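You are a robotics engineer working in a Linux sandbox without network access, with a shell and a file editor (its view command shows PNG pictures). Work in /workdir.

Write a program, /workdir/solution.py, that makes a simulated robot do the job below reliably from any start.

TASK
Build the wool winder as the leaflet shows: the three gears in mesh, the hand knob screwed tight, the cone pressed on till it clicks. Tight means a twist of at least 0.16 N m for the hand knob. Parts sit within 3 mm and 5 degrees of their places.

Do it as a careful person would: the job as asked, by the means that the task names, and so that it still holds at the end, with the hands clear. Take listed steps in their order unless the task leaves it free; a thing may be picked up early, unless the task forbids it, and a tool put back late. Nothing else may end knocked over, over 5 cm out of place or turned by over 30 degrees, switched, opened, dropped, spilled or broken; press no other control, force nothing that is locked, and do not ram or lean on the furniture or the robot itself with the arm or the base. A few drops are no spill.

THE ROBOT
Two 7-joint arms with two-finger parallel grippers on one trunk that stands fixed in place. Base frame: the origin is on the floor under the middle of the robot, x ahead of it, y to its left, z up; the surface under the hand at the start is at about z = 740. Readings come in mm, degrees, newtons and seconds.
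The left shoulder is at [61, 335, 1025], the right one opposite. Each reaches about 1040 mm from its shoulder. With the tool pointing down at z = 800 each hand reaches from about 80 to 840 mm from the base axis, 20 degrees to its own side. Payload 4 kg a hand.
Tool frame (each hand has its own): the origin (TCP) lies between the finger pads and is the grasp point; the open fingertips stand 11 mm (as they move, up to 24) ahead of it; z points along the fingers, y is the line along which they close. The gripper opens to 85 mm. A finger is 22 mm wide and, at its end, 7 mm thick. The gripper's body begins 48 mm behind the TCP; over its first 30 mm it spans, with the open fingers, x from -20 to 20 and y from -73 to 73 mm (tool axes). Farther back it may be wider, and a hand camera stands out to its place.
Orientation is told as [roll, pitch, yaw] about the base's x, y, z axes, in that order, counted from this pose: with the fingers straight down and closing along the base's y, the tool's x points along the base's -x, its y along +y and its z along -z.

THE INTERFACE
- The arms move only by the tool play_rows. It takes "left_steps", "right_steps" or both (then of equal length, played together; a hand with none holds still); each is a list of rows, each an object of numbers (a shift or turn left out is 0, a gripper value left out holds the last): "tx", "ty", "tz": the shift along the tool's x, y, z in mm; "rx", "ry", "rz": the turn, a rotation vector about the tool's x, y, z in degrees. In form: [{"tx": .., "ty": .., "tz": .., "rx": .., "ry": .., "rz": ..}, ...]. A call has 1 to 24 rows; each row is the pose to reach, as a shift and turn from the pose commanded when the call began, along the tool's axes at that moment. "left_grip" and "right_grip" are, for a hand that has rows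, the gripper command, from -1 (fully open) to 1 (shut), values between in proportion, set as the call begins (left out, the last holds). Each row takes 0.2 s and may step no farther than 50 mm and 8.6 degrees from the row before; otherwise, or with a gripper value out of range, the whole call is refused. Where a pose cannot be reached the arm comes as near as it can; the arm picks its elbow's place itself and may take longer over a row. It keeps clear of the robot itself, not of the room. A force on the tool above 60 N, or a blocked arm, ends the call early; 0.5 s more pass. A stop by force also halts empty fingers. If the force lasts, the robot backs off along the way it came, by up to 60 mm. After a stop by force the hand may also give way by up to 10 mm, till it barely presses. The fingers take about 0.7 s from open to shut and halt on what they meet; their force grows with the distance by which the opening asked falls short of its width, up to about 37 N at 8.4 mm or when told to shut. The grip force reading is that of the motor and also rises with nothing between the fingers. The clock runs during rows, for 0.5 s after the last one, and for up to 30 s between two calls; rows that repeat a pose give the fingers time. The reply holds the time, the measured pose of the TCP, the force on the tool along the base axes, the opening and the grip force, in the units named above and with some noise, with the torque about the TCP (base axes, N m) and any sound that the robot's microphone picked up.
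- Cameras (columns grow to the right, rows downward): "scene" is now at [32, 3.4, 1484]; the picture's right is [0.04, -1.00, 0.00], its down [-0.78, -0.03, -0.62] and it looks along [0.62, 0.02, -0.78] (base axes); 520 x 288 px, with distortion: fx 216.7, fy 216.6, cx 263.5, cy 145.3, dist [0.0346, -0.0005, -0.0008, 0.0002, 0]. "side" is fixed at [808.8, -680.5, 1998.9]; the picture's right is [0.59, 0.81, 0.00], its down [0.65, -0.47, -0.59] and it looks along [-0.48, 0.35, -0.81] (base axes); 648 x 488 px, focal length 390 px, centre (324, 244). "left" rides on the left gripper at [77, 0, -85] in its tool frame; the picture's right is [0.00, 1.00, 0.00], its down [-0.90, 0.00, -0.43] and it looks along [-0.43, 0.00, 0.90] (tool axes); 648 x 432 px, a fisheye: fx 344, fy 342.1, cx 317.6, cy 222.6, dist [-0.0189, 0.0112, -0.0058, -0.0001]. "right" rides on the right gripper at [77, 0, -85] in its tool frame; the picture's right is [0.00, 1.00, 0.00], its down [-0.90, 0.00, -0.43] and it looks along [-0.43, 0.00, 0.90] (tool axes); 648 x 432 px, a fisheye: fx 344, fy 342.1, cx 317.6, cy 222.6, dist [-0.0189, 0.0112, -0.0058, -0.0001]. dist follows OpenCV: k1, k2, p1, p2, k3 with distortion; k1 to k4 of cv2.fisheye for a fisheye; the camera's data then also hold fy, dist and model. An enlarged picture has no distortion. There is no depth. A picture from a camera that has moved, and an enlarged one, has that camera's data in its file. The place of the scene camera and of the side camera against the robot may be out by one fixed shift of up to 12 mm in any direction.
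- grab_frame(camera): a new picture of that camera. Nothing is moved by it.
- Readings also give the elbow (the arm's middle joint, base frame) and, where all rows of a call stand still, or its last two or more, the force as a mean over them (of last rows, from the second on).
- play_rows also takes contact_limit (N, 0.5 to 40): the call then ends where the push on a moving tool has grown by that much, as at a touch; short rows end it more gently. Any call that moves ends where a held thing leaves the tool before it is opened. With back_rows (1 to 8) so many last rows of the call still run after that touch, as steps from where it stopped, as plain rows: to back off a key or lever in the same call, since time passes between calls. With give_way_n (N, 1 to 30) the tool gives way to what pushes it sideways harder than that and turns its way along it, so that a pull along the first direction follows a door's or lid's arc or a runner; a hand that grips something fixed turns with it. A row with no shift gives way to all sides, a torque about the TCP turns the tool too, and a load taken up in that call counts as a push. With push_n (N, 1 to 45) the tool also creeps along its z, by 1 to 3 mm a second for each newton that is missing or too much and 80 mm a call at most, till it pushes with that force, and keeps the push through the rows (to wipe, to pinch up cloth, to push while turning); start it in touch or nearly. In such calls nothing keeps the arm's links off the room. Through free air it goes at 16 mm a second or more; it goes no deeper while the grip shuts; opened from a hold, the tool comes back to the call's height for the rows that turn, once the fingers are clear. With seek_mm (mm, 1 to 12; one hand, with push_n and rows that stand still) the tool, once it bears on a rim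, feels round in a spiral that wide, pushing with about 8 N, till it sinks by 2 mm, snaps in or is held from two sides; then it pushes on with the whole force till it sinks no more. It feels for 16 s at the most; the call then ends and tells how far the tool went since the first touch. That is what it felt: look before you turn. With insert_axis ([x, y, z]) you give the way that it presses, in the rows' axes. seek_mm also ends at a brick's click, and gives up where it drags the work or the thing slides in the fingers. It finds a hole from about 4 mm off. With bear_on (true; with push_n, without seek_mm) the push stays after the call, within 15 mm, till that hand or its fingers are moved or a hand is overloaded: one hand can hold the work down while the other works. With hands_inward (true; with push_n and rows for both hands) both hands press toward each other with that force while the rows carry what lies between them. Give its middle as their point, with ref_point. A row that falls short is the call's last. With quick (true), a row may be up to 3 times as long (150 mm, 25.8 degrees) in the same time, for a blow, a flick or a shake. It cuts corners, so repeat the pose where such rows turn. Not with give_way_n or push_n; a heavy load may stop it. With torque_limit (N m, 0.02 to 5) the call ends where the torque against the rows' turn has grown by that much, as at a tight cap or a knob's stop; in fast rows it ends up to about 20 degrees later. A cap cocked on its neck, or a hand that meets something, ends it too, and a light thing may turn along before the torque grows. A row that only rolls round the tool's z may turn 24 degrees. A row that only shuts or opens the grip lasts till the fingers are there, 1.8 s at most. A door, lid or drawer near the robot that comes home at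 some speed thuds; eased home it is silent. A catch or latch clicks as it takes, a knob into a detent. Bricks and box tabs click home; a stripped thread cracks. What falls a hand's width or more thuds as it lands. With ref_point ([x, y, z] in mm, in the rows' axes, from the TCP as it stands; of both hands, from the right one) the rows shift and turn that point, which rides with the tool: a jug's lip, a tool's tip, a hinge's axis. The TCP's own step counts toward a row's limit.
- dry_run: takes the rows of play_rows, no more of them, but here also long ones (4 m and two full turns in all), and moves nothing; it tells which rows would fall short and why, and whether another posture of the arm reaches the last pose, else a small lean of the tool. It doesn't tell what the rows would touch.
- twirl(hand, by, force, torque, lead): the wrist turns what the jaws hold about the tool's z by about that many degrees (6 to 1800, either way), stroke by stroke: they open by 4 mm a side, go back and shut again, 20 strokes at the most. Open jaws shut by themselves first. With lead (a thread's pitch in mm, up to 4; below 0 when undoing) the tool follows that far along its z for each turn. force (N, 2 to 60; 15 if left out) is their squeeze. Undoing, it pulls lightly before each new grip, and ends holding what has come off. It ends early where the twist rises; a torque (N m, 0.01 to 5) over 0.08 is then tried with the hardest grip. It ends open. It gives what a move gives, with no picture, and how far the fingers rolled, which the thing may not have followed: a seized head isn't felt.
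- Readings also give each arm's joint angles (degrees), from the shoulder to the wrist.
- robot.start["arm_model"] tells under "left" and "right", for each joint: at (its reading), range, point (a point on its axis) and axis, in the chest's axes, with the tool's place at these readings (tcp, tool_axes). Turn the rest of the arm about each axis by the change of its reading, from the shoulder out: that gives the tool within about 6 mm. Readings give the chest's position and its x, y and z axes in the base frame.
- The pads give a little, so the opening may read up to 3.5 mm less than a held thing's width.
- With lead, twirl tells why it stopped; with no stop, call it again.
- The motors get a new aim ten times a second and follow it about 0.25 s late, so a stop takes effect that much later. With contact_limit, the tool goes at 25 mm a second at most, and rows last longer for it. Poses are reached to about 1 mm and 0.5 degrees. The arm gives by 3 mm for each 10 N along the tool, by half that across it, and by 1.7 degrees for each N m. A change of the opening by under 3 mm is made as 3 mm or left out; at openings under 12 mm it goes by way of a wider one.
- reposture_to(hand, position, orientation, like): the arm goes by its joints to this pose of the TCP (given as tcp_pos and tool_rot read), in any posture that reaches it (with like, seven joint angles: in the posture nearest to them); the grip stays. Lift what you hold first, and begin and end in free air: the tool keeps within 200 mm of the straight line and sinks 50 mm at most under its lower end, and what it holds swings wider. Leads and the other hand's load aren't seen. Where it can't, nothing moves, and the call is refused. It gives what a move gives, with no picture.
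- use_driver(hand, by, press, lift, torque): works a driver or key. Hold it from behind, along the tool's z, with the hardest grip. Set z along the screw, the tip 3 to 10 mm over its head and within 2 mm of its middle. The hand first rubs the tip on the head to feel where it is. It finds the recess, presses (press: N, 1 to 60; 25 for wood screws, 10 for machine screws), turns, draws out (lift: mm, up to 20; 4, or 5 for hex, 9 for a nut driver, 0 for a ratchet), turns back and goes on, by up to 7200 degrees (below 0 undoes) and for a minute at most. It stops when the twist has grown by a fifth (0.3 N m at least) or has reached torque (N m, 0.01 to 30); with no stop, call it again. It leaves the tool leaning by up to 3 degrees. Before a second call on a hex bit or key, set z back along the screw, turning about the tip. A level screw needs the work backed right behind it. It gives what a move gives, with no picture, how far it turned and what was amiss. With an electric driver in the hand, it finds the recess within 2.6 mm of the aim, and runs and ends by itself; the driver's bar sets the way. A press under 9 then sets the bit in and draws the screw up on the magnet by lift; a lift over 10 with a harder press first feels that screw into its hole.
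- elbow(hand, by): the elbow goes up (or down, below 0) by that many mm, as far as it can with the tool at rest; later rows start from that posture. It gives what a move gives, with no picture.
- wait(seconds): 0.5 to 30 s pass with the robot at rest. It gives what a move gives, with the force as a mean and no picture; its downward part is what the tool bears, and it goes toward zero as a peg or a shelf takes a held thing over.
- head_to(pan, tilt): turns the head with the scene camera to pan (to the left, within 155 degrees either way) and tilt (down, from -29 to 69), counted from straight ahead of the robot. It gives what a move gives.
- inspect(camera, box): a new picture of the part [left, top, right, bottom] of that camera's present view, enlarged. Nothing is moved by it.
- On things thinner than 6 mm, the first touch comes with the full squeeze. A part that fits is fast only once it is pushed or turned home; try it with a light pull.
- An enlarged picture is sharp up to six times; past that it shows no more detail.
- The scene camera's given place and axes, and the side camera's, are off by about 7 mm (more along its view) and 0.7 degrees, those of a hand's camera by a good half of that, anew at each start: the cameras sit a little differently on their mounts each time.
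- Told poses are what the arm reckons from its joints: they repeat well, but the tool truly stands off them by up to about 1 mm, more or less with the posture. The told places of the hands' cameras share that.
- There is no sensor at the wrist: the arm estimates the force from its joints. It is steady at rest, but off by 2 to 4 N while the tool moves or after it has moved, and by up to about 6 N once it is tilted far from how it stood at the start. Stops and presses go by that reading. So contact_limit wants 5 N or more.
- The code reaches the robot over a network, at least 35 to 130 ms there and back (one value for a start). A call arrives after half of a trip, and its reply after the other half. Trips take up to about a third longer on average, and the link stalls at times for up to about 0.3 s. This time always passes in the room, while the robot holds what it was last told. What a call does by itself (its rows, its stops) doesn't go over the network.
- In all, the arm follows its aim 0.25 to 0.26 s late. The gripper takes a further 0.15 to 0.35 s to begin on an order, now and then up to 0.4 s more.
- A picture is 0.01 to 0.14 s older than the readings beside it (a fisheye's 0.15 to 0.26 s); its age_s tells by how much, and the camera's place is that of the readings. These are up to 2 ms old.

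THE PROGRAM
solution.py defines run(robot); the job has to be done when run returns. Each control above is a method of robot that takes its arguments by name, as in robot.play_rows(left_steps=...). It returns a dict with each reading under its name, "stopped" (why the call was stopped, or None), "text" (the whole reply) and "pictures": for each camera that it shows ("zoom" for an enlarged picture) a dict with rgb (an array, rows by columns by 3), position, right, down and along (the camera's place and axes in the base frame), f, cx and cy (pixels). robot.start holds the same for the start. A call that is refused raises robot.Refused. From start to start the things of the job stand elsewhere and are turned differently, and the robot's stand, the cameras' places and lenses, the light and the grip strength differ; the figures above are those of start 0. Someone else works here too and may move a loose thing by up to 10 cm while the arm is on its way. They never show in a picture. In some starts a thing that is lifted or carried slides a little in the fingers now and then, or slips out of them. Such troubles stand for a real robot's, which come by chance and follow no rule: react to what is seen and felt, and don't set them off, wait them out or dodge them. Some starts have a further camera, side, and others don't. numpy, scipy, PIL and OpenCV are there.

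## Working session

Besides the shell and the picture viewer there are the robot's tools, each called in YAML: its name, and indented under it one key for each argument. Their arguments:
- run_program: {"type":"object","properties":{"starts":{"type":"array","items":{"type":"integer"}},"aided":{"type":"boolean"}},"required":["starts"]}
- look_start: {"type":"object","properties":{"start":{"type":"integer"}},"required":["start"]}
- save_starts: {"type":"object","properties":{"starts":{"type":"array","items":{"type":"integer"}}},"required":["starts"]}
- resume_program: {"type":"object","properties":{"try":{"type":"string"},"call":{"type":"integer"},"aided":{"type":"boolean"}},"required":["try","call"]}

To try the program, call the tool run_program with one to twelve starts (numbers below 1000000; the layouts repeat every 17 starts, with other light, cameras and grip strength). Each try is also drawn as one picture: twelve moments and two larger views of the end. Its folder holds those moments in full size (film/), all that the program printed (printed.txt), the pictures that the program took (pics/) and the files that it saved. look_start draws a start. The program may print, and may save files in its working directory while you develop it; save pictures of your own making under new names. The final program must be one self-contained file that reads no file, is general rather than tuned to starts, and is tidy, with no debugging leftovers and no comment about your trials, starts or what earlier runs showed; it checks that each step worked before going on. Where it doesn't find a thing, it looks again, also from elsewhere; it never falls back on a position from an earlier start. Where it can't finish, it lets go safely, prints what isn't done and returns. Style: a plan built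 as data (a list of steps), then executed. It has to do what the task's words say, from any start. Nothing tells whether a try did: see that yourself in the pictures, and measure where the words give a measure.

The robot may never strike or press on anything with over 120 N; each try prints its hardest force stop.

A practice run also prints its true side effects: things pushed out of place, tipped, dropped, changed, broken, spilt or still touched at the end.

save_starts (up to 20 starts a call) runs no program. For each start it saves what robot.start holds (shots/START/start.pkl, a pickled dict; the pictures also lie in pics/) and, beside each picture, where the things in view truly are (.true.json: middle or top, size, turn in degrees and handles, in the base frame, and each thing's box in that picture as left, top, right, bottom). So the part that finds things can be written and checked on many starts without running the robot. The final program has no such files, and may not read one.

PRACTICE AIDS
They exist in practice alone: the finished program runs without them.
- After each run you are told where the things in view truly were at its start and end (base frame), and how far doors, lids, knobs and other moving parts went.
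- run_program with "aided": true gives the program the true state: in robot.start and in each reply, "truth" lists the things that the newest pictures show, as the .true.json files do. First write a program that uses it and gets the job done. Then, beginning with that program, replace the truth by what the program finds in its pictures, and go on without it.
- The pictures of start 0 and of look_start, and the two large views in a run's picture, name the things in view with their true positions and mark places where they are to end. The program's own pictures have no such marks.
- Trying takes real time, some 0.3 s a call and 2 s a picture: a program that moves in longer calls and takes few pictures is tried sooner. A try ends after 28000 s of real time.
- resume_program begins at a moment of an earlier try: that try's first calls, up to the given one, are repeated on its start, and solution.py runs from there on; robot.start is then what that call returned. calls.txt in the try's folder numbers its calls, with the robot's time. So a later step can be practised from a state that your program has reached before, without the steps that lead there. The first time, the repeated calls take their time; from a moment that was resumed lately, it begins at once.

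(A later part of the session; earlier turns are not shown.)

```bash
cd /workdir; cat src/30_fit.py src/35_search.py
```

```text
# ---------------------------------------------------------------- pictures

class View:
    """A picture and its camera. The mount is the camera's true pose in its told axes."""

    def __init__(self, picture, mount=None, frame=None):
        self.picture = picture
        self.rgb = picture["rgb"]
        self.height, self.width = self.rgb.shape[:2]
        self.focal = np.array([picture["f"], picture.get("fy", picture["f"])], float)
        self.centre = np.array([picture["cx"], picture["cy"]], float)
        self.dist = picture.get("dist")
        axes = np.array([picture["right"], picture["down"], picture["along"]], float).T
        self.told = Pose(picture["position"], Rotation.from_matrix(axes).as_matrix())
        if frame:
            self.told = frame.inverse() * self.told
        self.mount = mount
        self.remount()
        self.tone = cv2.GaussianBlur(np.log(self.rgb.astype(np.float32) + 14), (0, 0), 0.9)
        self.blockers = []

    def remount(self):
        self.camera = self.told * self.mount if self.mount else self.told

    def bend(self, r):
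        """Distance from the picture's centre, in focal lengths, of a ray whose slope is r."""
        if self.dist is None:
            return r
        k = self.dist
        if self.picture.get("model") == "fisheye":
            a = np.arctan(r)
            return a * (1 + k[0] * a ** 2 + k[1] * a ** 4 + k[2] * a ** 6 + k[3] * a ** 8)
        r = np.minimum(r, 3.0)
        return r * (1 + k[0] * r ** 2 + k[1] * r ** 4)

    def project(self, points):
        q = self.camera.local(points)
        slope = q[..., :2] / np.maximum(q[..., 2:], 1.0)
        r = np.linalg.norm(slope, axis=-1, keepdims=True) + 1e-9
        return self.centre + self.focal * slope * self.bend(r) / r

    def rays(self, pixels):
        bent = (np.asarray(pixels, float) - self.centre) / self.focal
        r = np.linalg.norm(bent, axis=-1, keepdims=True) + 1e-9
        slopes = np.tan(np.linspace(0, 1.24, 600))
        slope = bent / r * (r if self.dist is None else np.interp(r, self.bend(slopes), slopes))
        return unit(np.concatenate([slope, np.ones_like(r)], -1)) @ self.camera.R.T

    def on_level(self, pixels, z):
        rays = self.rays(pixels)
        return self.camera.p + rays * ((z - self.camera.p[2]) / np.minimum(rays[..., 2:], -0.05))

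    def scale(self, point):
        """Pixels to the millimetre at a point."""
        way = unit(point - self.camera.p)
        across = unit(np.cross(way, self.camera.R[:, 1]))
        steps = self.project(point + np.array([across, np.cross(way, across)])) - self.project(point)
        return math.sqrt(abs(np.linalg.det(steps))) + 1e-6

    def shows(self, points, margin=3):
        u, v = self.project(points).T
        seen = (u > margin) & (v > margin) & (u < self.width - margin) & (v < self.height - margin)
        for shape, pose in self.blockers:
            seen &= ~shape.hides(pose.local(points), pose.local(self.camera.p))
        return seen

    def steps_across(self, pixels, normals, reach):
        """Offsets and strengths of the steps in colour along each normal."""
        offsets = np.arange(-reach - 2, reach + 3, dtype=np.float32)
        line = pixels[:, None] + offsets[:, None] * normals[:, None]
        tangents = (normals[:, ::-1] * (1, -1))[:, None]
        tone = sum(cv2.remap(self.tone, (line + s * tangents).astype(np.float32), None, cv2.INTER_LINEAR,
                             borderMode=cv2.BORDER_REPLICATE) for s in (-1.5, 0, 1.5)) / 3
        slope = np.linalg.norm(tone[:, 2:] - tone[:, :-2], axis=2)
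        before, here, after = slope[:, :-2], slope[:, 1:-1], slope[:, 2:]
        floor = 0.02 + 2.5 * np.percentile(slope, 30)
        strength = (here > before) * (here >= after) * here ** 3 / (here ** 3 + floor ** 3)
        shift = (after - before) / (2 * (2 * here - before - after) + 1e-6)
        return offsets[2:-2] + np.clip(shift, -0.5, 0.5), strength


class Trace:
    """The edges of a shape in one view, with the steps in colour that lie near them."""

    def __init__(self, view, shape, pose, reach):
        self.view, self.pose, self.scale = view, pose, min(view.scale(pose(shape.middle)), 16.0)
        self.near = max(0.24 * self.scale, 0.8)
        self.spacing = 1.5 if shape.size < 50 and self.scale > 1.6 else 2.5
        points, directions = shape.edges(pose.local(view.camera.p), self.spacing)
        seen = view.shows(pose(points))
        self.points, directions = points[seen], directions[seen]
        self.usable = len(self.points) >= 12
        if self.usable:
            self.pixels = view.project(pose(self.points))
            tangents = unit(view.project(pose(self.points + 0.05 * directions)) - self.pixels)
            self.normals = tangents[:, ::-1] * (1, -1)
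            self.offsets, self.strengths = view.steps_across(self.pixels, self.normals, math.ceil(reach * self.scale) + 2)

    @cached_property
    def shares(self):
        """What each point counts for: less where many fall on the same bit of the picture."""
        stretch = self.spacing * self.scale
        a, b = cKDTree(self.pixels).query_pairs(stretch, output_type="ndarray").T
        apart = self.pixels[a] - self.pixels[b]
        overlap = ((1 - np.linalg.norm(apart, axis=1) / stretch) * np.sum(self.normals[a] * self.normals[b], 1) ** 2
                   * np.exp(-0.5 * (np.sum(apart * self.normals[a], 1) / self.near) ** 2))
        return 1 / (1 + np.bincount(np.r_[a, b], np.r_[overlap, overlap], len(self.pixels)))

    def across(self, world):
        return np.sum((self.view.project(world) - self.pixels) * self.normals, 1)

    def gradient(self, world):
        return np.stack([self.across(world + 0.05 * e) - self.across(world) for e in np.eye(3)], 1) / 0.05

    def pull(self, pose, blur):
        """For each edge point: where it is, its gradient, how far off the step is, and its weight."""
        world = pose(self.points)
        sigma = max(blur * self.scale, 0.7)
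        gaps = self.offsets - self.across(world)[:, None]
        odds = self.strengths * np.exp(-0.5 * (gaps / sigma) ** 2)
        total = odds.sum(1)
        weight = self.shares * total / (total + 0.15) / sigma ** 2 * 120 / max(self.shares.sum(), 120)
        return world, self.gradient(world), (odds * gaps).sum(1) / (total + 1e-9), weight

    def match(self, pose):
        """The share of the edges that the picture bears out, in every direction, less what chance would give."""
        if not self.usable:
            return 0.0
        gaps = self.offsets - self.across(pose(self.points))[:, None]
        hit, *beside = ((self.strengths * np.exp(-0.5 * ((gaps - s) / self.near) ** 4)).max(1)
                        for s in (0, -3 * self.near, 3 * self.near))
        borne = hit - 0.5 * np.mean(beside, 0)
        facing = (np.array([heading(a)[:2] for a in range(0, 180, 20)]) @ self.normals.T) ** 4 * self.shares
        weakest = np.min(facing @ borne / (facing.sum(1) + 1.0))
        return math.sqrt(max(np.average(borne, weights=self.shares), 0) * max(weakest, 0))

    def nudged(self, middle, slack):
        """The pose near the traced one whose edges lie best on the steps, found by ever finer random trials."""
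        world = self.pose(self.points)
        gradient = self.gradient(world)
        rows = np.c_[gradient, np.radians(np.cross(world - middle, gradient))]
        shares, reach = self.shares / self.shares.sum(), self.offsets.shape[1] // 2
        ticks = np.arange(-reach, reach + 0.1, 0.5)
        table = np.stack([(self.strengths * np.exp(-0.5 * ((self.offsets - t) / self.near) ** 2)).max(1) for t in ticks], 1)
        table[:, [0, -1]] = 0
        firmness = np.diag(np.array(slack, float) ** -2)
        spread = np.linalg.cholesky(np.linalg.inv(rows.T @ (rows * shares[:, None]) / (0.6 * self.scale) ** 2 + 2 * firmness))
        random, best = np.random.default_rng(0), np.zeros((1, 6))
        for width in (1.0, 0.55, 0.3, 0.17, 0.1):
            trials = np.vstack([best, random.choice(best, 900) + width * random.normal(size=(900, 6)) @ spread.T])
            cells = np.clip(np.round(2 * (trials @ rows.T + reach)), 0, len(ticks) - 1).astype(int)
            scores = table[np.arange(len(rows)), cells] @ shares - 0.005 * np.sum(trials @ firmness * trials, 1)
            best = trials[np.argsort(-scores)[:round(40 * width)]]
        return self.pose.turned(turn(best[0, 3:]), middle).shifted(best[0, :3])


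def fit(shape, pose, views, slack, blurs=(1.5, 0.7, 0.3, 0.15), mount=None):
    """Moves a pose till the shape's edges lie on those in the views; gives it and its match.

    The slack tells how far (mm, degrees) it may be off along and about the axes. Each view may
    be off a little by itself, most along its line of sight. A given mount, that of the views'
    camera, is fitted as well, in place.
    """
    spread = np.r_[slack, [4.0] * 3, [0.5] * 3] if mount else np.r_[slack, [1e-4] * 6]
    firmness = np.diag(np.r_[spread ** -2.0, np.zeros(3 * len(views))])
    firmness[3:6, 3:6] += 1e5 * shape.round * np.outer(pose.axis, pose.axis)
    for k, view in enumerate(views):
        sight = pose(shape.middle) - view.camera.p
        depth = 0.04 * sight / min(shape.size, 60)
        firmness[12 + 3 * k:15 + 3 * k, 12 + 3 * k:15 + 3 * k] = np.linalg.inv(0.04 * np.eye(3) + np.outer(depth, depth))
    moved = np.zeros(len(firmness))
    drifts = moved[12:].reshape(-1, 3)
    if mount:
        moved[6:12] = np.r_[mount.p, turn_of(mount.R)]
    traces = []
    for blur in blurs:
        traces = [Trace(view, shape, pose.shifted(drift), max(3 * blur, 1.0)) for view, drift in zip(views, drifts)]
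        for _ in range(5):
            normal, side = firmness.copy(), -firmness @ moved
            middle = pose(shape.middle)
            for k, trace in enumerate(traces):
                if not trace.usable:
                    continue
                world, gradient, gap, weight = trace.pull(pose.shifted(drifts[k]), blur)
                camera = trace.view.camera
                rows = np.zeros((len(gap), len(moved)))
                rows[:, 0:3] = rows[:, 12 + 3 * k:15 + 3 * k] = gradient
                rows[:, 3:6] = np.radians(np.cross(world - middle, gradient))
                rows[:, 6:9] = -gradient @ camera.R
                rows[:, 9:12] = -np.radians(np.cross(world - camera.p, gradient) @ camera.R)
                normal += rows.T @ (rows * weight[:, None])
                side += rows.T @ (gap * weight)
            step = np.linalg.solve(normal, side)
            moved += step
            pose = pose.turned(turn(step[3:6]), middle).shifted(step[:3])
            if mount:
                mount.p, mount.R = moved[6:9].copy(), turn(moved[9:12])
                for view in views:
                    view.remount()
    matches = [trace.match(pose.shifted(drift)) for trace, drift in zip(traces, drifts)]
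    return pose, float(np.average(matches, weights=[len(trace.points) + 1e-6 for trace in traces]))


def best_fit(shape, pose, view, slack, blurs=(1.5, 0.7), attempts=4):
    """As fit, from several starts: edges may lie on their neighbours' steps, and teeth on the gaps."""
    fine, random = (0.3, 0.15), np.random.default_rng(0)

    def nudge(start):
        trace = Trace(view, shape, start, 3.0)
        nudged = trace.nudged(start(shape.middle), slack) if trace.usable else start
        return Pose(nudged.p, swing(start.axis, nudged.axis) @ start.R) if shape.round else nudged

    found, start = [fit(shape, nudge(pose), [view], slack, fine)], pose
    for attempt in range(attempts):
        rough = [fit(shape, start, [view], slack, blurs + fine)]
        if shape.teeth and rough[0][1] < 0.58:
            turns = [rough[0][0] * Pose(R=turn(UP * 90 * k / shape.teeth)) for k in (1, -1, 2)]
            rough += [fit(shape, turned, [view], slack, blurs[-2:] + fine) for turned in turns]
        found += rough + [fit(shape, nudge(max(rough, key=lambda f: f[1])[0]), [view], slack, fine)]
        if max(match for _, match in found) > 0.54:
            break
        jolt = 0.5 * random.normal(size=6) * slack
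        start = pose.turned(swing(pose.axis, turn(jolt[3:]) @ pose.axis), pose(shape.middle)).shifted(jolt[:3])
    return max(found, key=lambda f: f[1])

# ---------------------------------------------------------------- searching a picture

ANY_LEANS = [(lean, max(1, round(20 * math.sin(math.radians(lean))))) for lean in range(15, 181, 15)]

# Log red/green and log blue/green of each part in the hands' cameras: the mean, and how far it strays.
TINTS = {
    "crank gear": ((0.3, -0.5), (0.11, 0.14)),
    "idler gear": ((0.1, -0.27), (0.09, 0.12)),
    "spindle gear": ((0.27, -0.76), (0.18, 0.22)),
    "thrust ring": ((0.32, -0.82), (0.11, 0.18)),
    "hand knob": ((0.07, -0.17), (0.1, 0.13)),
    "platter": ((0.35, -0.55), (0.1, 0.15)),
    "winding cone": ((-0.11, 0.15), (0.19, 0.22)),
    "yarn guide": ((0.04, -0.21), (0.12, 0.14)),
}


def stances(name, leans):
    """The axes of a part at some tilts, each in a number of directions."""
    shape = SHAPES[name]
    spins = [turn(UP * 120 * k / shape.teeth) for k in range(3)] if shape.teeth else [np.eye(3)]
    return [turn(UP * 360 * k / count) @ turn((0, lean, 0)) @ spin for lean, count in leans for k in range(count)
            for spin in spins[:3 if abs(lean - 90) > 35 else 1] if lean <= 90 or name != "thrust ring"]


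def resting(shape, axes, point, floor):
    """The pose with these axes whose middle is over a point and whose lowest point is on a floor."""
    pose = Pose(point - axes @ shape.middle, axes)
    return pose.shifted(UP * (floor - pose(shape.cloud[::5])[:, 2].min()))


class Search:
    """Matches the outlines of things against one view."""

    BINS = 8

    def __init__(self, view, floor):
        self.view, self.floor = view, floor
        middle = view.on_level([view.width / 2, view.height / 2], floor)
        self.shrink = min(1.0, 1.3 / view.scale(middle))
        tone = cv2.resize(np.log(view.rgb.astype(np.float32) + 14), None, fx=self.shrink, fy=self.shrink,
                          interpolation=cv2.INTER_AREA)
        self.tone = cv2.GaussianBlur(tone, (0, 0), 0.7)
        gx, gy = (cv2.Sobel(self.tone, cv2.CV_32F, *d) / 4 for d in ((1, 0), (0, 1)))
        xx, yy, xy = (gx * gx).sum(2), (gy * gy).sum(2), (gx * gy).sum(2)
        floor = (0.04 + 3 * np.percentile(np.sqrt(xx + yy), 30)) ** 2
        self.edges = []
        for a in np.arange(self.BINS) * np.pi / self.BINS:
            across = (xx - yy) * np.float32(math.cos(2 * a)) + xy * np.float32(2 * math.sin(2 * a))
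            edge = np.maximum(across / (xx + yy + 1e-9), 0) ** 2 * (xx + yy) / (xx + yy + floor)
            self.edges.append(cv2.GaussianBlur(edge, (0, 0), 0.8) - 0.6 * cv2.GaussianBlur(edge, (0, 0), 4))

    def to_view(self, cells):
        return (np.asarray(cells) + 0.5) / self.shrink - 0.5

    def to_cells(self, pixels):
        return (pixels + 0.5) * self.shrink - 0.5

    def place(self, shape, axes, cell):
        """The pose of a thing that rests with these axes and has its middle at a cell."""
        height = resting(shape, axes, np.zeros(3), self.floor)(shape.middle)[2]
        return Pose(self.view.on_level(self.to_view(cell), height) - axes @ shape.middle, axes)

    def slide(self, shape, pose, reach, keep=90):
        """The best score of a pose's outline when slid over the picture, and the slide, in cells."""
        points, directions = shape.edges(pose.local(self.view.camera.p), 2.5 if shape.size < 40 else 4.0, coarse=True)
        chosen = np.unique(np.linspace(0, len(points) - 1, keep).astype(int))
        pixels = self.view.project(pose(points[chosen]))
        tangents = self.view.project(pose(points[chosen] + 0.05 * directions[chosen])) - pixels
        bins = np.round(np.arctan2(tangents[:, 0], -tangents[:, 1]) / np.pi * self.BINS).astype(int) % self.BINS
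        total = np.zeros((2 * reach + 1, 2 * reach + 1), np.float32)
        height, width = self.tone.shape[:2]
        for (u, v), k in zip(np.round(self.to_cells(pixels)).astype(int) - reach, bins):
            top, left = max(v, 0), max(u, 0)
            bottom, right = min(v + 2 * reach + 1, height), min(u + 2 * reach + 1, width)
            if top < bottom and left < right:
                total[top - v:bottom - v, left - u:right - u] += self.edges[k][top:bottom, left:right]
        row, column = np.unravel_index(total.argmax(), total.shape)
        return total[row, column] / len(chosen), np.array([column, row]) - reach

    def around(self, name, leans, point, reach, keep=4):
        """The likeliest poses of a thing whose middle lies within some millimetres of a point."""
        shape = OUTLINES.get(name, SHAPES[name])
        cell = np.round(self.to_cells(self.view.project(point))).astype(int)
        found = []
        for axes in stances(name, leans):
            score, slide = self.slide(shape, self.place(shape, axes, cell), math.ceil(reach * self.shrink * self.view.scale(point)))
            found.append((score, axes, cell + slide))
        kept = []
        for _, axes, middle in sorted(found, key=lambda f: -f[0]):
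            if len(kept) < 2 * keep and all(angle_between(axes[:, 2], other.axis) > 14 for _, other in kept):
                score, slide = self.slide(shape, self.place(shape, axes, middle), 4, keep=200)
                kept.append((score, self.place(shape, axes, middle + slide)))
        return [pose for _, pose in sorted(kept, key=lambda f: -f[0])[:keep]]


def turn_to_handle(pose, view):
    """The crank gear's pose, turned by whole teeth so that its red handle lies where the view shows it."""
    gear = SHAPES["crank gear"]
    handle = gear.solids[-1].at + np.outer(np.arange(22, 42, 4), UP)

    def redness(turned):
        tone = cv2.remap(view.tone, view.project(turned(handle)).astype(np.float32)[None], None, cv2.INTER_LINEAR)[0]
        return np.mean(tone[:, 0] + tone[:, 2] - 2 * tone[:, 1])

    turns = [pose * Pose(R=turn(UP * 360 * k / gear.teeth)) for k in range(gear.teeth)]
    reds = np.array([redness(turned) for turned in turns])
    return turns[int(np.argmax(np.roll(reds, 1) + 1.5 * reds + np.roll(reds, -1)))]


def off_colour(name, pose, view):
    """A malus for a pose at which the view does not show the part's tint."""
    points = pose(SHAPES[name].cloud[::3])
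    points = points[view.shows(points)]
    if len(points) == 0:
        return 1.0
    tone = cv2.remap(view.tone, view.project(points).astype(np.float32)[None], None, cv2.INTER_LINEAR)[0]
    mean, spread = TINTS[name]
    return 0.3 * max(np.max(np.abs(np.median(tone[:, ::2] - tone[:, 1:2], 0) - mean) / spread) - 1, 0)


def identify(name, view, point, reach, floor):
    """The pose of a part near a point in a view, and its match."""
    shape, search, best = OUTLINES.get(name, SHAPES[name]), Search(view, floor), (-math.inf, None, 0.0)
    for leans in ([(0, 1), *PARTS[name].leans], ANY_LEANS):
        for start in search.around(name, leans, point, reach):
            pose, match = best_fit(shape, start, view, (6, 6, 8, 12, 12, 12), (2.2, 1.4, 0.7), attempts=1)
            sunk = max(TABLE - 3 - pose(shape.cloud)[:, 2].min(), 0)
            match -= off_colour(name, pose, view) + 0.02 * sunk
            trace = Trace(view, shape, pose, 1.0)
            length = trace.shares.sum() * trace.spacing if trace.usable else 1.0
            match *= min(length / (7 * shape.size), 1.0)
            log("  cand", name, pose(shape.middle), pose.tilt, match, (match - 0.25) * length, length / shape.size)
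            if (match - 0.25) * length > best[0]:
                best = ((match - 0.25) * length, pose, match)
        if best[2] > 0.54:
            break
    _, pose, match = best
    if name == "thrust ring" and pose.tilt > 90:
        pose = pose.turned(turn(180 * pose.R[:, 0]), pose(shape.middle))
    return (turn_to_handle(pose, view) if name == "crank gear" else pose), match
```

```bash
cd /workdir; cat src/38_survey.py src/45_arm.py
```

```text
# ---------------------------------------------------------------- surveying the table by colour

# Log red/green, log blue/green and log green, each against the table top's: the mean and the spread.
PAINTS = {
    "table": ((0.0, 0.0, -0.1), (0.022, 0.035, 0.22)),
    "green": ((-0.15, -0.14, -0.6), (0.05, 0.05, 0.22)),
    "wood": ((0.16, -0.27, 0.1), (0.03, 0.05, 0.2)),
    "tan": ((0.29, -0.38, 0.0), (0.04, 0.06, 0.17)),
    "brown": ((0.37, -0.46, -0.38), (0.045, 0.07, 0.16)),
    "brass": ((0.32, -0.8, -0.55), (0.08, 0.18, 0.4)),
    "cream": ((0.09, -0.12, 0.08), (0.03, 0.04, 0.22)),
    "white": ((0.04, -0.03, 0.48), (0.04, 0.05, 0.17)),
    "black": ((0.06, -0.03, -0.98), (0.04, 0.06, 0.22)),
    "blue": ((-0.25, 0.41, -0.38), (0.08, 0.1, 0.3)),
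    "red": ((0.8, -0.1, -0.9), (0.2, 0.15, 0.35)),
}
# For each part: its paints, the radius of the patch that they make, and the heights where that may be.
PATCHES = {
    "crank gear": (("tan",), 46, (20,)),
    "idler gear": (("cream", "white"), 18, (22,)),
    "spindle gear": (("brass",), 15, (20,)),
    "thrust ring": (("brass",), 12, (18, 6)),
    "hand knob": (("black",), 13, (18,)),
    "platter": (("brown",), 37, (15,)),
    "winding cone": (("blue",), 20, (24, 55)),
    "yarn guide": (("white",), 11, (14, 82)),
}


def grid(half_x, half_y, z, step):
    ticks = [np.linspace(-half, half, round(2 * half / step) + 1) for half in (half_x, half_y)]
    return np.stack(np.meshgrid(*ticks, [z]), -1).reshape(-1, 3)


def border(half_x, half_y, z, step):
    corners = np.array([(1, 1, 1), (-1, 1, 1), (-1, -1, 1), (1, -1, 1)]) * (half_x, half_y, z)
    return along_lines(corners, np.roll(corners, 1, 0), step)[0]


def dots(places, z):
    return np.vstack([grid(6, 6, z, 6) + (x, y, 0) for x, y in places])


# For each big thing: paints, points where they are to be seen, and what that counts for.
PATTERNS = {
    "leaflet": [
        (("cream", "wood"), SHAPES["leaflet"].face(np.linspace(-0.94, 0.94, 8)[:, None], np.linspace(0.04, 0.96, 5)), 1.0),
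        (("cream", "wood"), grid(195, 60, 4, 65) + (0, 20, 0), 0.3),
        (("cream", "wood"), SHAPES["leaflet"].face([[-1.1], [1.1]], np.linspace(0.04, 0.96, 5)), -0.3),
        (("table",), grid(195, 0, 4, 50) - (0, 112, 0), 0.3)],
    "base": [
        (("green",), grid(122, 42, 14, 21), 1.0),
        (("green",), border(140, 60, 4, 24), -0.7),
        (("brass", "tan", "brown"), dots([(CRANK_X, 0), (IDLER_X, 0), (SPINDLE_X, 0)], 16), 0.15)],
    "gear board": [
        (("green",), grid(82, 97, 8, 24), 0.7),
        (("wood", "cream", "tan"), border(92, 107, 8, 16), 0.6),
        (("green",), border(104, 119, 4, 24), -0.5)],
    "parts board": [
        (("wood",), grid(88, 103, 8, 24), 1.0),
        (("wood",), border(104, 119, 4, 24), -0.7),
        (("brass", "tan", "brown"), dots([(55, 0), (60, 70)], 18), 0.15)],
}


class Survey:
    """Wide views, and charts of where each paint shows in them."""

    CELL = 4.0
    PLACES = np.stack(np.meshgrid(np.arange(200.0, 1100, CELL), np.arange(-800.0, 800, CELL), [TABLE], indexing="ij"), -1)[:, :, 0]

    def __init__(self, views):
        self.views = views
        self.shares = [self.paints_of(view) for view in views]
        self.layers = {}

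    def paints_of(self, view):
        """For each pixel: the share of each paint in it, and last whether it shows the room at all."""
        tone = cv2.GaussianBlur(np.log(view.rgb.astype(np.float32) + 6), (0, 0), 0.7)
        tint = np.stack([tone[..., 0] - tone[..., 1], tone[..., 2] - tone[..., 1], tone[..., 1]], -1)
        clear = np.ones(tint.shape[:2], np.uint8)
        for shape, pose in view.blockers:
            points = pose(shape.cloud)
            for (u, v), distance in zip(view.project(points), np.linalg.norm(points - view.camera.p, axis=1)):
                cv2.circle(clear, (int(u), int(v)), math.ceil(5 * view.focal[0] / distance), 0, -1)
        pixels = view.project(grid(230, 480, TABLE, 12) + (560, 0, 0)).astype(np.float32)[None]
        samples = cv2.remap(tint, pixels, None, cv2.INTER_NEAREST)[cv2.remap(clear, pixels, None, cv2.INTER_NEAREST) > 0]
        table = np.array([0.0, -0.15, np.median(samples[:, 2]) if len(samples) else 4.8])
        for spread in (2.5, 2.0, 1.5, 1.0, 1.0, 1.0):
            weights = np.exp(-0.5 * np.sum(((samples - table) / (0.04, 0.05, 0.25) / spread) ** 2, 1))
            table = (weights @ samples + table) / (weights.sum() + 1)
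        odds = np.stack([(1 + np.sum(((tint - np.float32(table + mean)) / np.float32(spread)) ** 2, -1) / 8) ** -5.5
                         for mean, spread in PAINTS.values()], -1)
        shares = odds / (odds.sum(-1, keepdims=True) + 0.004)
        return np.dstack([shares * clear[..., None], clear]).astype(np.float32)

    def chart(self, paints, height):
        """How much of these paints shows at a height above each place."""
        if height not in self.layers:
            points, total = self.PLACES + UP * height, 0
            for view, shares in zip(self.views, self.shares):
                seen = cv2.remap(shares, view.project(points).astype(np.float32), None, cv2.INTER_LINEAR)
                ahead = view.camera.local(points)[..., 2] > 0.4 * np.linalg.norm(points - view.camera.p, axis=-1)
                total = total + seen * np.float32(ahead * view.focal[0] / np.linalg.norm(points - view.camera.p, axis=-1))[..., None]
            self.layers[height] = total / (total[..., -1:] + 0.02)
        return sum(self.layers[height][..., list(PAINTS).index(paint)] for paint in paints)

    @cached_property
    def table(self):
        """Which places lie on the table top."""
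        bare = cv2.morphologyEx(np.uint8(self.chart(("table",), 0) > 0.5), cv2.MORPH_OPEN, np.ones((9, 9), np.uint8))
        top = np.zeros_like(bare)
        if bare.any():
            cv2.fillConvexPoly(top, cv2.convexHull(cv2.findNonZero(bare)), 1)
        return top

    def on_table(self, points, margin):
        """Which points lie on the table top, at least a margin from its edge."""
        cells = np.round((points - self.PLACES[0, 0]) / self.CELL).astype(int)
        return cv2.distanceTransform(self.table, cv2.DIST_L2, 3)[cells[:, 0], cells[:, 1]] * self.CELL > margin

    def sweep(self, name):
        """The pose on the table in which a big thing's pattern fits best, and its score."""
        pad, best = 75, (-math.inf, None)
        terms = []
        for paints, points, weight in PATTERNS[name]:
            charts = {z: np.pad(self.chart(paints, z) * (weight / len(points)), pad) for z in set(points[:, 2])}
            terms += [(charts[point[2]], point) for point in points]
        rows, columns = self.PLACES.shape[:2]
        stride = 3 if name == "leaflet" else 1
        for yaw in np.arange(0, 360, 4.0):
            axes = turn(UP * yaw)
            cells = np.round(np.array([point for _, point in terms]) @ axes.T / self.CELL).astype(int) + pad
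            score = sum(chart[i:i + rows:stride, j:j + columns:stride] for (chart, _), (i, j, _) in zip(terms, cells))
            if score.max() > best[0]:
                best = (float(score.max()), Pose(self.PLACES[::stride, ::stride].reshape(-1, 3)[score.argmax()], axes))
        return best[::-1]

    def spots(self, name, count):
        """The points where a part's colour stands out most, each with its score."""
        paints, radius, heights = PATCHES[name]
        found = []
        for height in heights:
            chart = self.chart(paints, height)
            patch, around = (cv2.GaussianBlur(chart, (0, 0), k * radius / self.CELL) for k in (0.5, 1.3))
            score = (patch - around) * self.table
            peaks = (score == cv2.dilate(score, np.ones((9, 9)))) & (score > 0.03)
            found += zip(score[peaks], self.PLACES[peaks] + UP * height)
        kept = []
        for score, point in sorted(found, key=lambda f: -f[0]):
            if all(np.linalg.norm((point - other)[:2]) > 25 for _, other in kept):
                kept.append((score, point))
        return kept[:count]

# ---------------------------------------------------------------- the hands

DOWNWARD = np.diag([-1.0, 1.0, -1.0])
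OPEN = 85.0


def attitude(yaw, pitch=0.0, roll=0.0):
    """The tool's axes: pitch turns it about its closing line, which roll lifts from the level."""
    return turn(UP * yaw) @ turn((roll, 0, 0)) @ turn((0, pitch, 0)) @ DOWNWARD


def angles_of(axes):
    yaw, roll, pitch = Rotation.from_matrix(axes @ DOWNWARD).as_euler("ZXY", degrees=True)
    return np.array([yaw, pitch, roll])


def fingertip(gap):
    """How far the fingertips stand ahead of the TCP at an opening."""
    return math.sqrt(57.15 ** 2 - (gap / 2 - 5) ** 2) - 32.8


@lru_cache(maxsize=None)
def fingers(gap):
    inner, tip = gap / 2, fingertip(gap)
    halves = [((-11, inner, tip - 37), (11, inner + 7, tip)),
              ((-8, inner + 7, tip - 44), (8, inner + 14.5, tip - 5)),
              ((-15, inner + 1, tip - 61), (15, inner + 34, tip - 40))]
    return Shape(*(Box(np.multiply(a, (1, side, 1)), np.multiply(b, (1, side, 1)))
                   for a, b in halves for side in (1, -1)), spacing=4.0)


HAND_BODY = Shape(
    Box((-20, -74, -100), (20, 74, -48)),
    Box((-56, -20, -121), (-35, 20, -82)),
    Box((35, -8, -127), (70, 8, -100)),
    Box((63, -16, -116), (100, 16, -82)),
    Box((35, -48, -170), (81, 48, -137)),
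    Lathe([(0, -360), (50, -360), (50, -260), (39, -240), (39, -100), (0, -100)]),
    spacing=14.0)


class Hand:
    """One arm with its gripper and camera."""

    SWIVEL = 20.0

    def __init__(self, link, side):
        self.link, self.side = link, side
        self.outward = 1.0 if side == "left" else -1.0
        model = link.robot.start["arm_model"][side]
        joints = np.array(model["point"], float)
        self.shoulder = joints[1] + link.reading["chest position"]
        self.upper, self.fore, self.wrist = (np.linalg.norm(a - b) for a, b in (
            (joints[3], joints[1]), (joints[5], joints[3]), (model["tcp"], joints[5])))
        self.wide = link.robot.start["pictures"][side]
        self.lens = self.pose.inverse() * View(self.wide).told
        self.mount = Pose()
        self.aim = self.pose
        self.holds = self.grasp = None
        self.width = self.first_depth = self.best_match = 0.0
        self.sure = True

    @property
    def pose(self):
        reading = self.link.reading
        axes = Rotation.from_euler("xyz", reading[self.side + "_tool_rot"], degrees=True).as_matrix()
        return Pose(reading[self.side + "_tcp_pos"], axes @ DOWNWARD)

    @property
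    def carried(self):
        """The pose of the part in the fingers."""
        return self.pose * self.grasp

    @property
    def depth(self):
        """How far behind the fingertips the held part still bears on the pads."""
        x, y, z = self.grasp(SHAPES[self.holds].cloud).T
        between = (np.abs(x) < 11) & (z < fingertip(self.gap))
        borne = between & (np.abs(y - y.mean()) > self.gap / 2 - 2.5)
        return float(np.max(fingertip(self.gap) - z[borne], initial=0.0))

    @property
    def loose(self):
        """Whether the held part has slid so far that it may fall."""
        return self.depth < min(8.0, self.first_depth - 3)

    @property
    def empty(self):
        return self.gap < 0.4 * self.width

    def take(self, name, pose):
        """Notes that the fingers have shut on a part."""
        self.holds, self.grasp, self.width = name, self.pose.inverse() * pose, self.gap
        self.first_depth, self.best_match, self.sure = self.depth, 0.0, True

    @property
    def gap(self):
        return self.link.reading[self.side + "_finger_gap"]

    @property
    def force(self):
        return np.array(self.link.reading[self.side + "_contact_force"])

    @property
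    def down(self):
        """The way down, in the tool's axes."""
        return (-UP @ self.aim.R).tolist()

    def posture(self, tool):
        """Wrist, elbow, stretch of the arm, and the wrist's roll, bend and twist, at a pose of the tool."""
        wrist = tool.p - self.wrist * tool.axis
        stretch = np.linalg.norm(wrist - self.shoulder)
        line = (wrist - self.shoulder) / stretch
        along = min((self.upper ** 2 - self.fore ** 2 + stretch ** 2) / (2 * stretch), self.upper - 1)
        out = turn(line * -self.outward * self.SWIVEL) @ unit(UP - line * line[2])
        elbow = self.shoulder + line * along + out * math.sqrt(max(self.upper ** 2 - along ** 2, 1))
        forearm = unit(wrist - elbow)
        hinge = np.cross(forearm, tool.axis)
        roll = angle_between(hinge, np.cross(out, line))
        return wrist, elbow, stretch, roll, angle_between(forearm, tool.axis), wrap(270 - bearing(hinge @ tool.R))

    def strain(self, tool, spare=1.0):
        """How near the arm is to its limits at a pose: under 1 it gets there with room to spare."""
        wrist, _, stretch, roll, bend, twist = self.posture(tool)
        sector = abs(bearing(wrist - self.shoulder))
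        margins = ((self.upper + self.fore - 6 - stretch) / 14, (stretch - 260) / 40, (116 - bend) / 7, (bend - 8) / 14,
                   (170 - roll) / 20, (172 - abs(twist)) / 22, (120 - sector) / 20)
        return spare / max(min(margins), 1e-6)

    def upright_joints(self, tool):
        """Roughly the joint angles with which the arm reaches a pose with its elbow up."""
        wrist, elbow, _, _, bend, twist = self.posture(tool)
        upper = elbow - self.shoulder
        return [-self.outward * bearing(wrist - self.shoulder), angle_between(upper, UP), 0.0,
                angle_between(upper, wrist - elbow), 0.0, bend, self.outward * twist]

    @property
    def contorted(self):
        joints = self.link.reading[self.side + "_joint angles"]
        return max(abs(joints[0]), abs(joints[2]), abs(joints[4])) > 110 or joints[5] < 0

    def reposture(self, goal):
        angles = Rotation.from_matrix(goal.R @ DOWNWARD).as_euler("xyz", degrees=True)
        self.link.call("reposture_to", hand=self.side, position=goal.p.tolist(), orientation=angles.tolist(),
                       like=self.upright_joints(goal))
        self.aim = self.pose

    def raise_elbow(self):
        sag = self.posture(self.pose)[1][2] - self.link.reading[self.side + "_elbow"][2]
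        if sag > 30:
            self.link.call("elbow", hand=self.side, by=float(sag))
            self.settle()

    def play(self, poses, grip=None, **options):
        """Runs through the poses, a row each; tells why it stopped, if it did."""
        stopped = None
        if grip is not None:
            options[self.side + "_grip"] = float(np.clip(1 - 2 * grip / OPEN, -1, 1))
        for first in range(0, len(poses), 20):
            rows = [self.aim.inverse() * pose for pose in poses[first:first + 20]]
            options[self.side + "_steps"] = [
                dict(zip(("tx", "ty", "tz", "rx", "ry", "rz"), map(float, np.r_[row.p, turn_of(row.R)]))) for row in rows]
            stopped = self.link.call("play_rows", **options)["stopped"]
            self.aim = self.aim * rows[-1]
            if stopped or "push_n" in options or "give_way_n" in options or self.off(self.aim) > 8:
                self.aim = self.pose
                break
        return stopped

    def off(self, goal):
        """How far the tool is from a pose, a degree counting as two millimetres."""
        error = goal.inverse() * self.pose
        return max(np.linalg.norm(error.p), 2 * np.linalg.norm(turn_of(error.R)))

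    def line(self, goal, pace=40.0, rest=2, **options):
        """Goes straight to a pose, by at most `pace` mm a row, and rests there for some rows."""
        return self.play(straight(self.aim, goal, pace) + [goal] * rest, **options)

    def glide(self, goal, **options):
        """As line, where nothing should stop it."""
        stopped = self.line(goal, **options)
        if stopped:
            raise Trouble(f"the {self.side} hand was stopped: {stopped}")

    def rise(self, by, pace=15.0, **options):
        return self.line(self.aim.shifted(UP * by), pace, **options)

    def back_off(self, by):
        return self.line(self.aim.shifted(-by * self.aim.axis), pace=15)

    def set_gap(self, gap):
        self.play([self.aim] * 3, grip=gap)

    def twirl(self, **arguments):
        reply = self.link.call("twirl", hand=self.side, **arguments)
        self.aim = self.pose
        return reply["stopped"] or ""

    def settle(self):
        """Keeps the reckoned aim near the place where the tool came to rest."""
        share = 0.25 if self.off(self.aim) < 1.6 else 1.0
        error = self.aim.inverse() * self.pose
        self.aim = self.aim * Pose(error.p * share, turn(turn_of(error.R) * share))

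    def camera_at(self, tool):
        """The wide camera as it would stand at a pose of the tool."""
        view = copy.copy(self.blank)
        view.camera = tool * self.lens * self.mount
        return view

    @cached_property
    def blank(self):
        return View(self.wide)

    def first_view(self):
        view = View(self.wide, self.mount)
        view.blockers = self.blockers(self.pose)
        return view

    def look(self, point=None, half=None, frame=None):
        """A picture, enlarged to show `half` mm round a point if one is given; None if that is out of view."""
        if point is None:
            picture = self.link.robot.grab_frame(camera=self.side)["pictures"][self.side]
        else:
            wide = self.camera_at(self.pose)
            if not wide.shows(point[None], margin=12)[0]:
                return None
            reach = float(np.clip(half * wide.scale(point), 45, wide.height / 2 - 1))
            u, v = np.clip(wide.project(point), reach, (wide.width - reach, wide.height - reach))
            box = [round(u - reach), round(v - reach), round(u + reach), round(v + reach)]
            picture = self.link.robot.inspect(camera=self.side, box=box)["pictures"]["zoom"]
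        view = View(picture, self.mount, frame)
        view.blockers = self.blockers(frame.inverse() * self.pose if frame else self.pose)
        return view

    def cloud(self, tool, gap):
        return tool(np.vstack([fingers(round(gap)).cloud, HAND_BODY.cloud]))

    def blockers(self, tool):
        held = [(SHAPES[self.holds], tool * self.grasp)] if self.holds else []
        return [(fingers(round(self.gap)), tool)] + held


def straight(start, goal, pace):
    """The poses of the rows from one pose to another."""
    change = turn_of(goal.R @ start.R.T)
    count = max(1, math.ceil(np.linalg.norm(goal.p - start.p) / pace), math.ceil(np.linalg.norm(change) / 7.5))
    return [Pose(start.p + (goal.p - start.p) * k / count, turn(change * k / count) @ start.R) for k in range(1, count + 1)]


class Link:
    """The robot with its latest readings."""

    def __init__(self, robot):
        self.robot, self.reading, self.sounds = robot, dict(robot.start), []

    def call(self, control, **arguments):
        try:
            self.reading = getattr(self.robot, control)(**arguments)
        except self.robot.Refused as refusal:
            raise Trouble(f"{control} was refused: {refusal}") from refusal
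        self.sounds += [line for line in self.reading["text"].splitlines() if line.startswith("heard")]
        return self.reading


# ---------------------------------------------------------------- the room above the table

class Relief:
    """The height of what stands on the table, cell by cell."""

    CELL, ORIGIN, CELLS = 2.0, np.array([0.0, -800.0]), (640, 800)

    def __init__(self, clouds, floor):
        self.heights = np.full(self.CELLS, floor, np.float32)
        for cloud in clouds:
            np.maximum.at(self.heights, self.cells(cloud), cloud[:, 2].astype(np.float32))
        self.widened = {}

    def cells(self, points):
        cells = np.round((points[..., :2] - self.ORIGIN) / self.CELL).astype(int)
        return np.clip(cells[..., 0], 0, self.CELLS[0] - 1), np.clip(cells[..., 1], 0, self.CELLS[1] - 1)

    def under(self, points, margin):
        """The greatest height within a margin round each point."""
        if margin not in self.widened:
            size = 2 * round(margin / self.CELL) + 1
            self.widened[margin] = cv2.dilate(self.heights, cv2.getStructuringElement(cv2.MORPH_ELLIPSE, (size, size)))
        return self.widened[margin][self.cells(points)]

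    def room(self, points, margin):
        return float((points[:, 2] - self.under(points, margin)).min())

    def room_for_arm(self, hand, tool):
        wrist, elbow = hand.posture(tool)[:2]
        forearm = self.room(np.linspace(wrist, elbow, 10), 56) - 56
        return min(self.room(tool(HAND_BODY.cloud), 10) - 4, forearm)

    def room_for_hand(self, hand, tool, gap):
        return min(self.room(tool(fingers(round(gap)).cloud), 2), self.room_for_arm(hand, tool))

    def room_on_the_way(self, hand, tool):
        carried = [cloud for cloud in (pose(shape.cloud[::3]) for shape, pose in hand.blockers(tool))]
        return min(self.room(np.vstack(carried), 14), self.room_for_arm(hand, tool) - 10) - 18


def route(hand, relief, goal):
    """The rows' poses from the hand's aim to a goal, over all that stands between, or None."""
    start = hand.aim
    first, last = angles_of(start.R), angles_of(goal.R)
    ways = sorted((wrap(last[0] - first[0]) + extra for extra in (0, 360, -360)), key=abs)
    inward = [hand.shoulder + (pose.p - hand.shoulder) * (0.8, 0.8, 1) for pose in (start, goal)]
    for places in ((), (start.p, goal.p), inward):
        for way in ways:
            yaws = (first[0], first[0] + way)
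            keys = [np.r_[start.p, first], *(np.r_[p, yaw, 0, 0] for p, yaw in zip(places, yaws)), np.r_[goal.p, yaws[1], last[1:]]]
            track = [keys[0]]
            for a, b in zip(keys, keys[1:]):
                count = max(1, math.ceil(np.linalg.norm((b - a)[:3]) / 25), math.ceil(np.linalg.norm((b - a)[3:]) / 7))
                track.extend(np.linspace(a, b, count + 1)[1:])
            poses = [Pose(key[:3], attitude(*key[3:])) for key in track]
            needed = np.array([pose.p[2] - min(relief.room_on_the_way(hand, pose), 0) for pose in poses])
            arch = np.minimum(np.maximum.accumulate(needed), np.maximum.accumulate(needed[::-1])[::-1])
            arch = np.maximum.reduce([arch, np.r_[arch[0], arch[:-1]], np.r_[arch[1:], arch[-1]]])
            poses = [pose.shifted(UP * (z - pose.p[2])) for pose, z in zip(poses, arch)]
            twists = np.array([hand.posture(pose)[5] for pose in poses])
            allowed = max(1.0, 1.2 * hand.strain(start, 0.3))
            if max(hand.strain(pose, 0.3) for pose in poses) < allowed and np.abs(np.diff(twists)).max() < 90:
                stops = [start] + poses + [goal]
                return [row for a, b in zip(stops, stops[1:]) for row in straight(a, b, 35)]
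    return None
```

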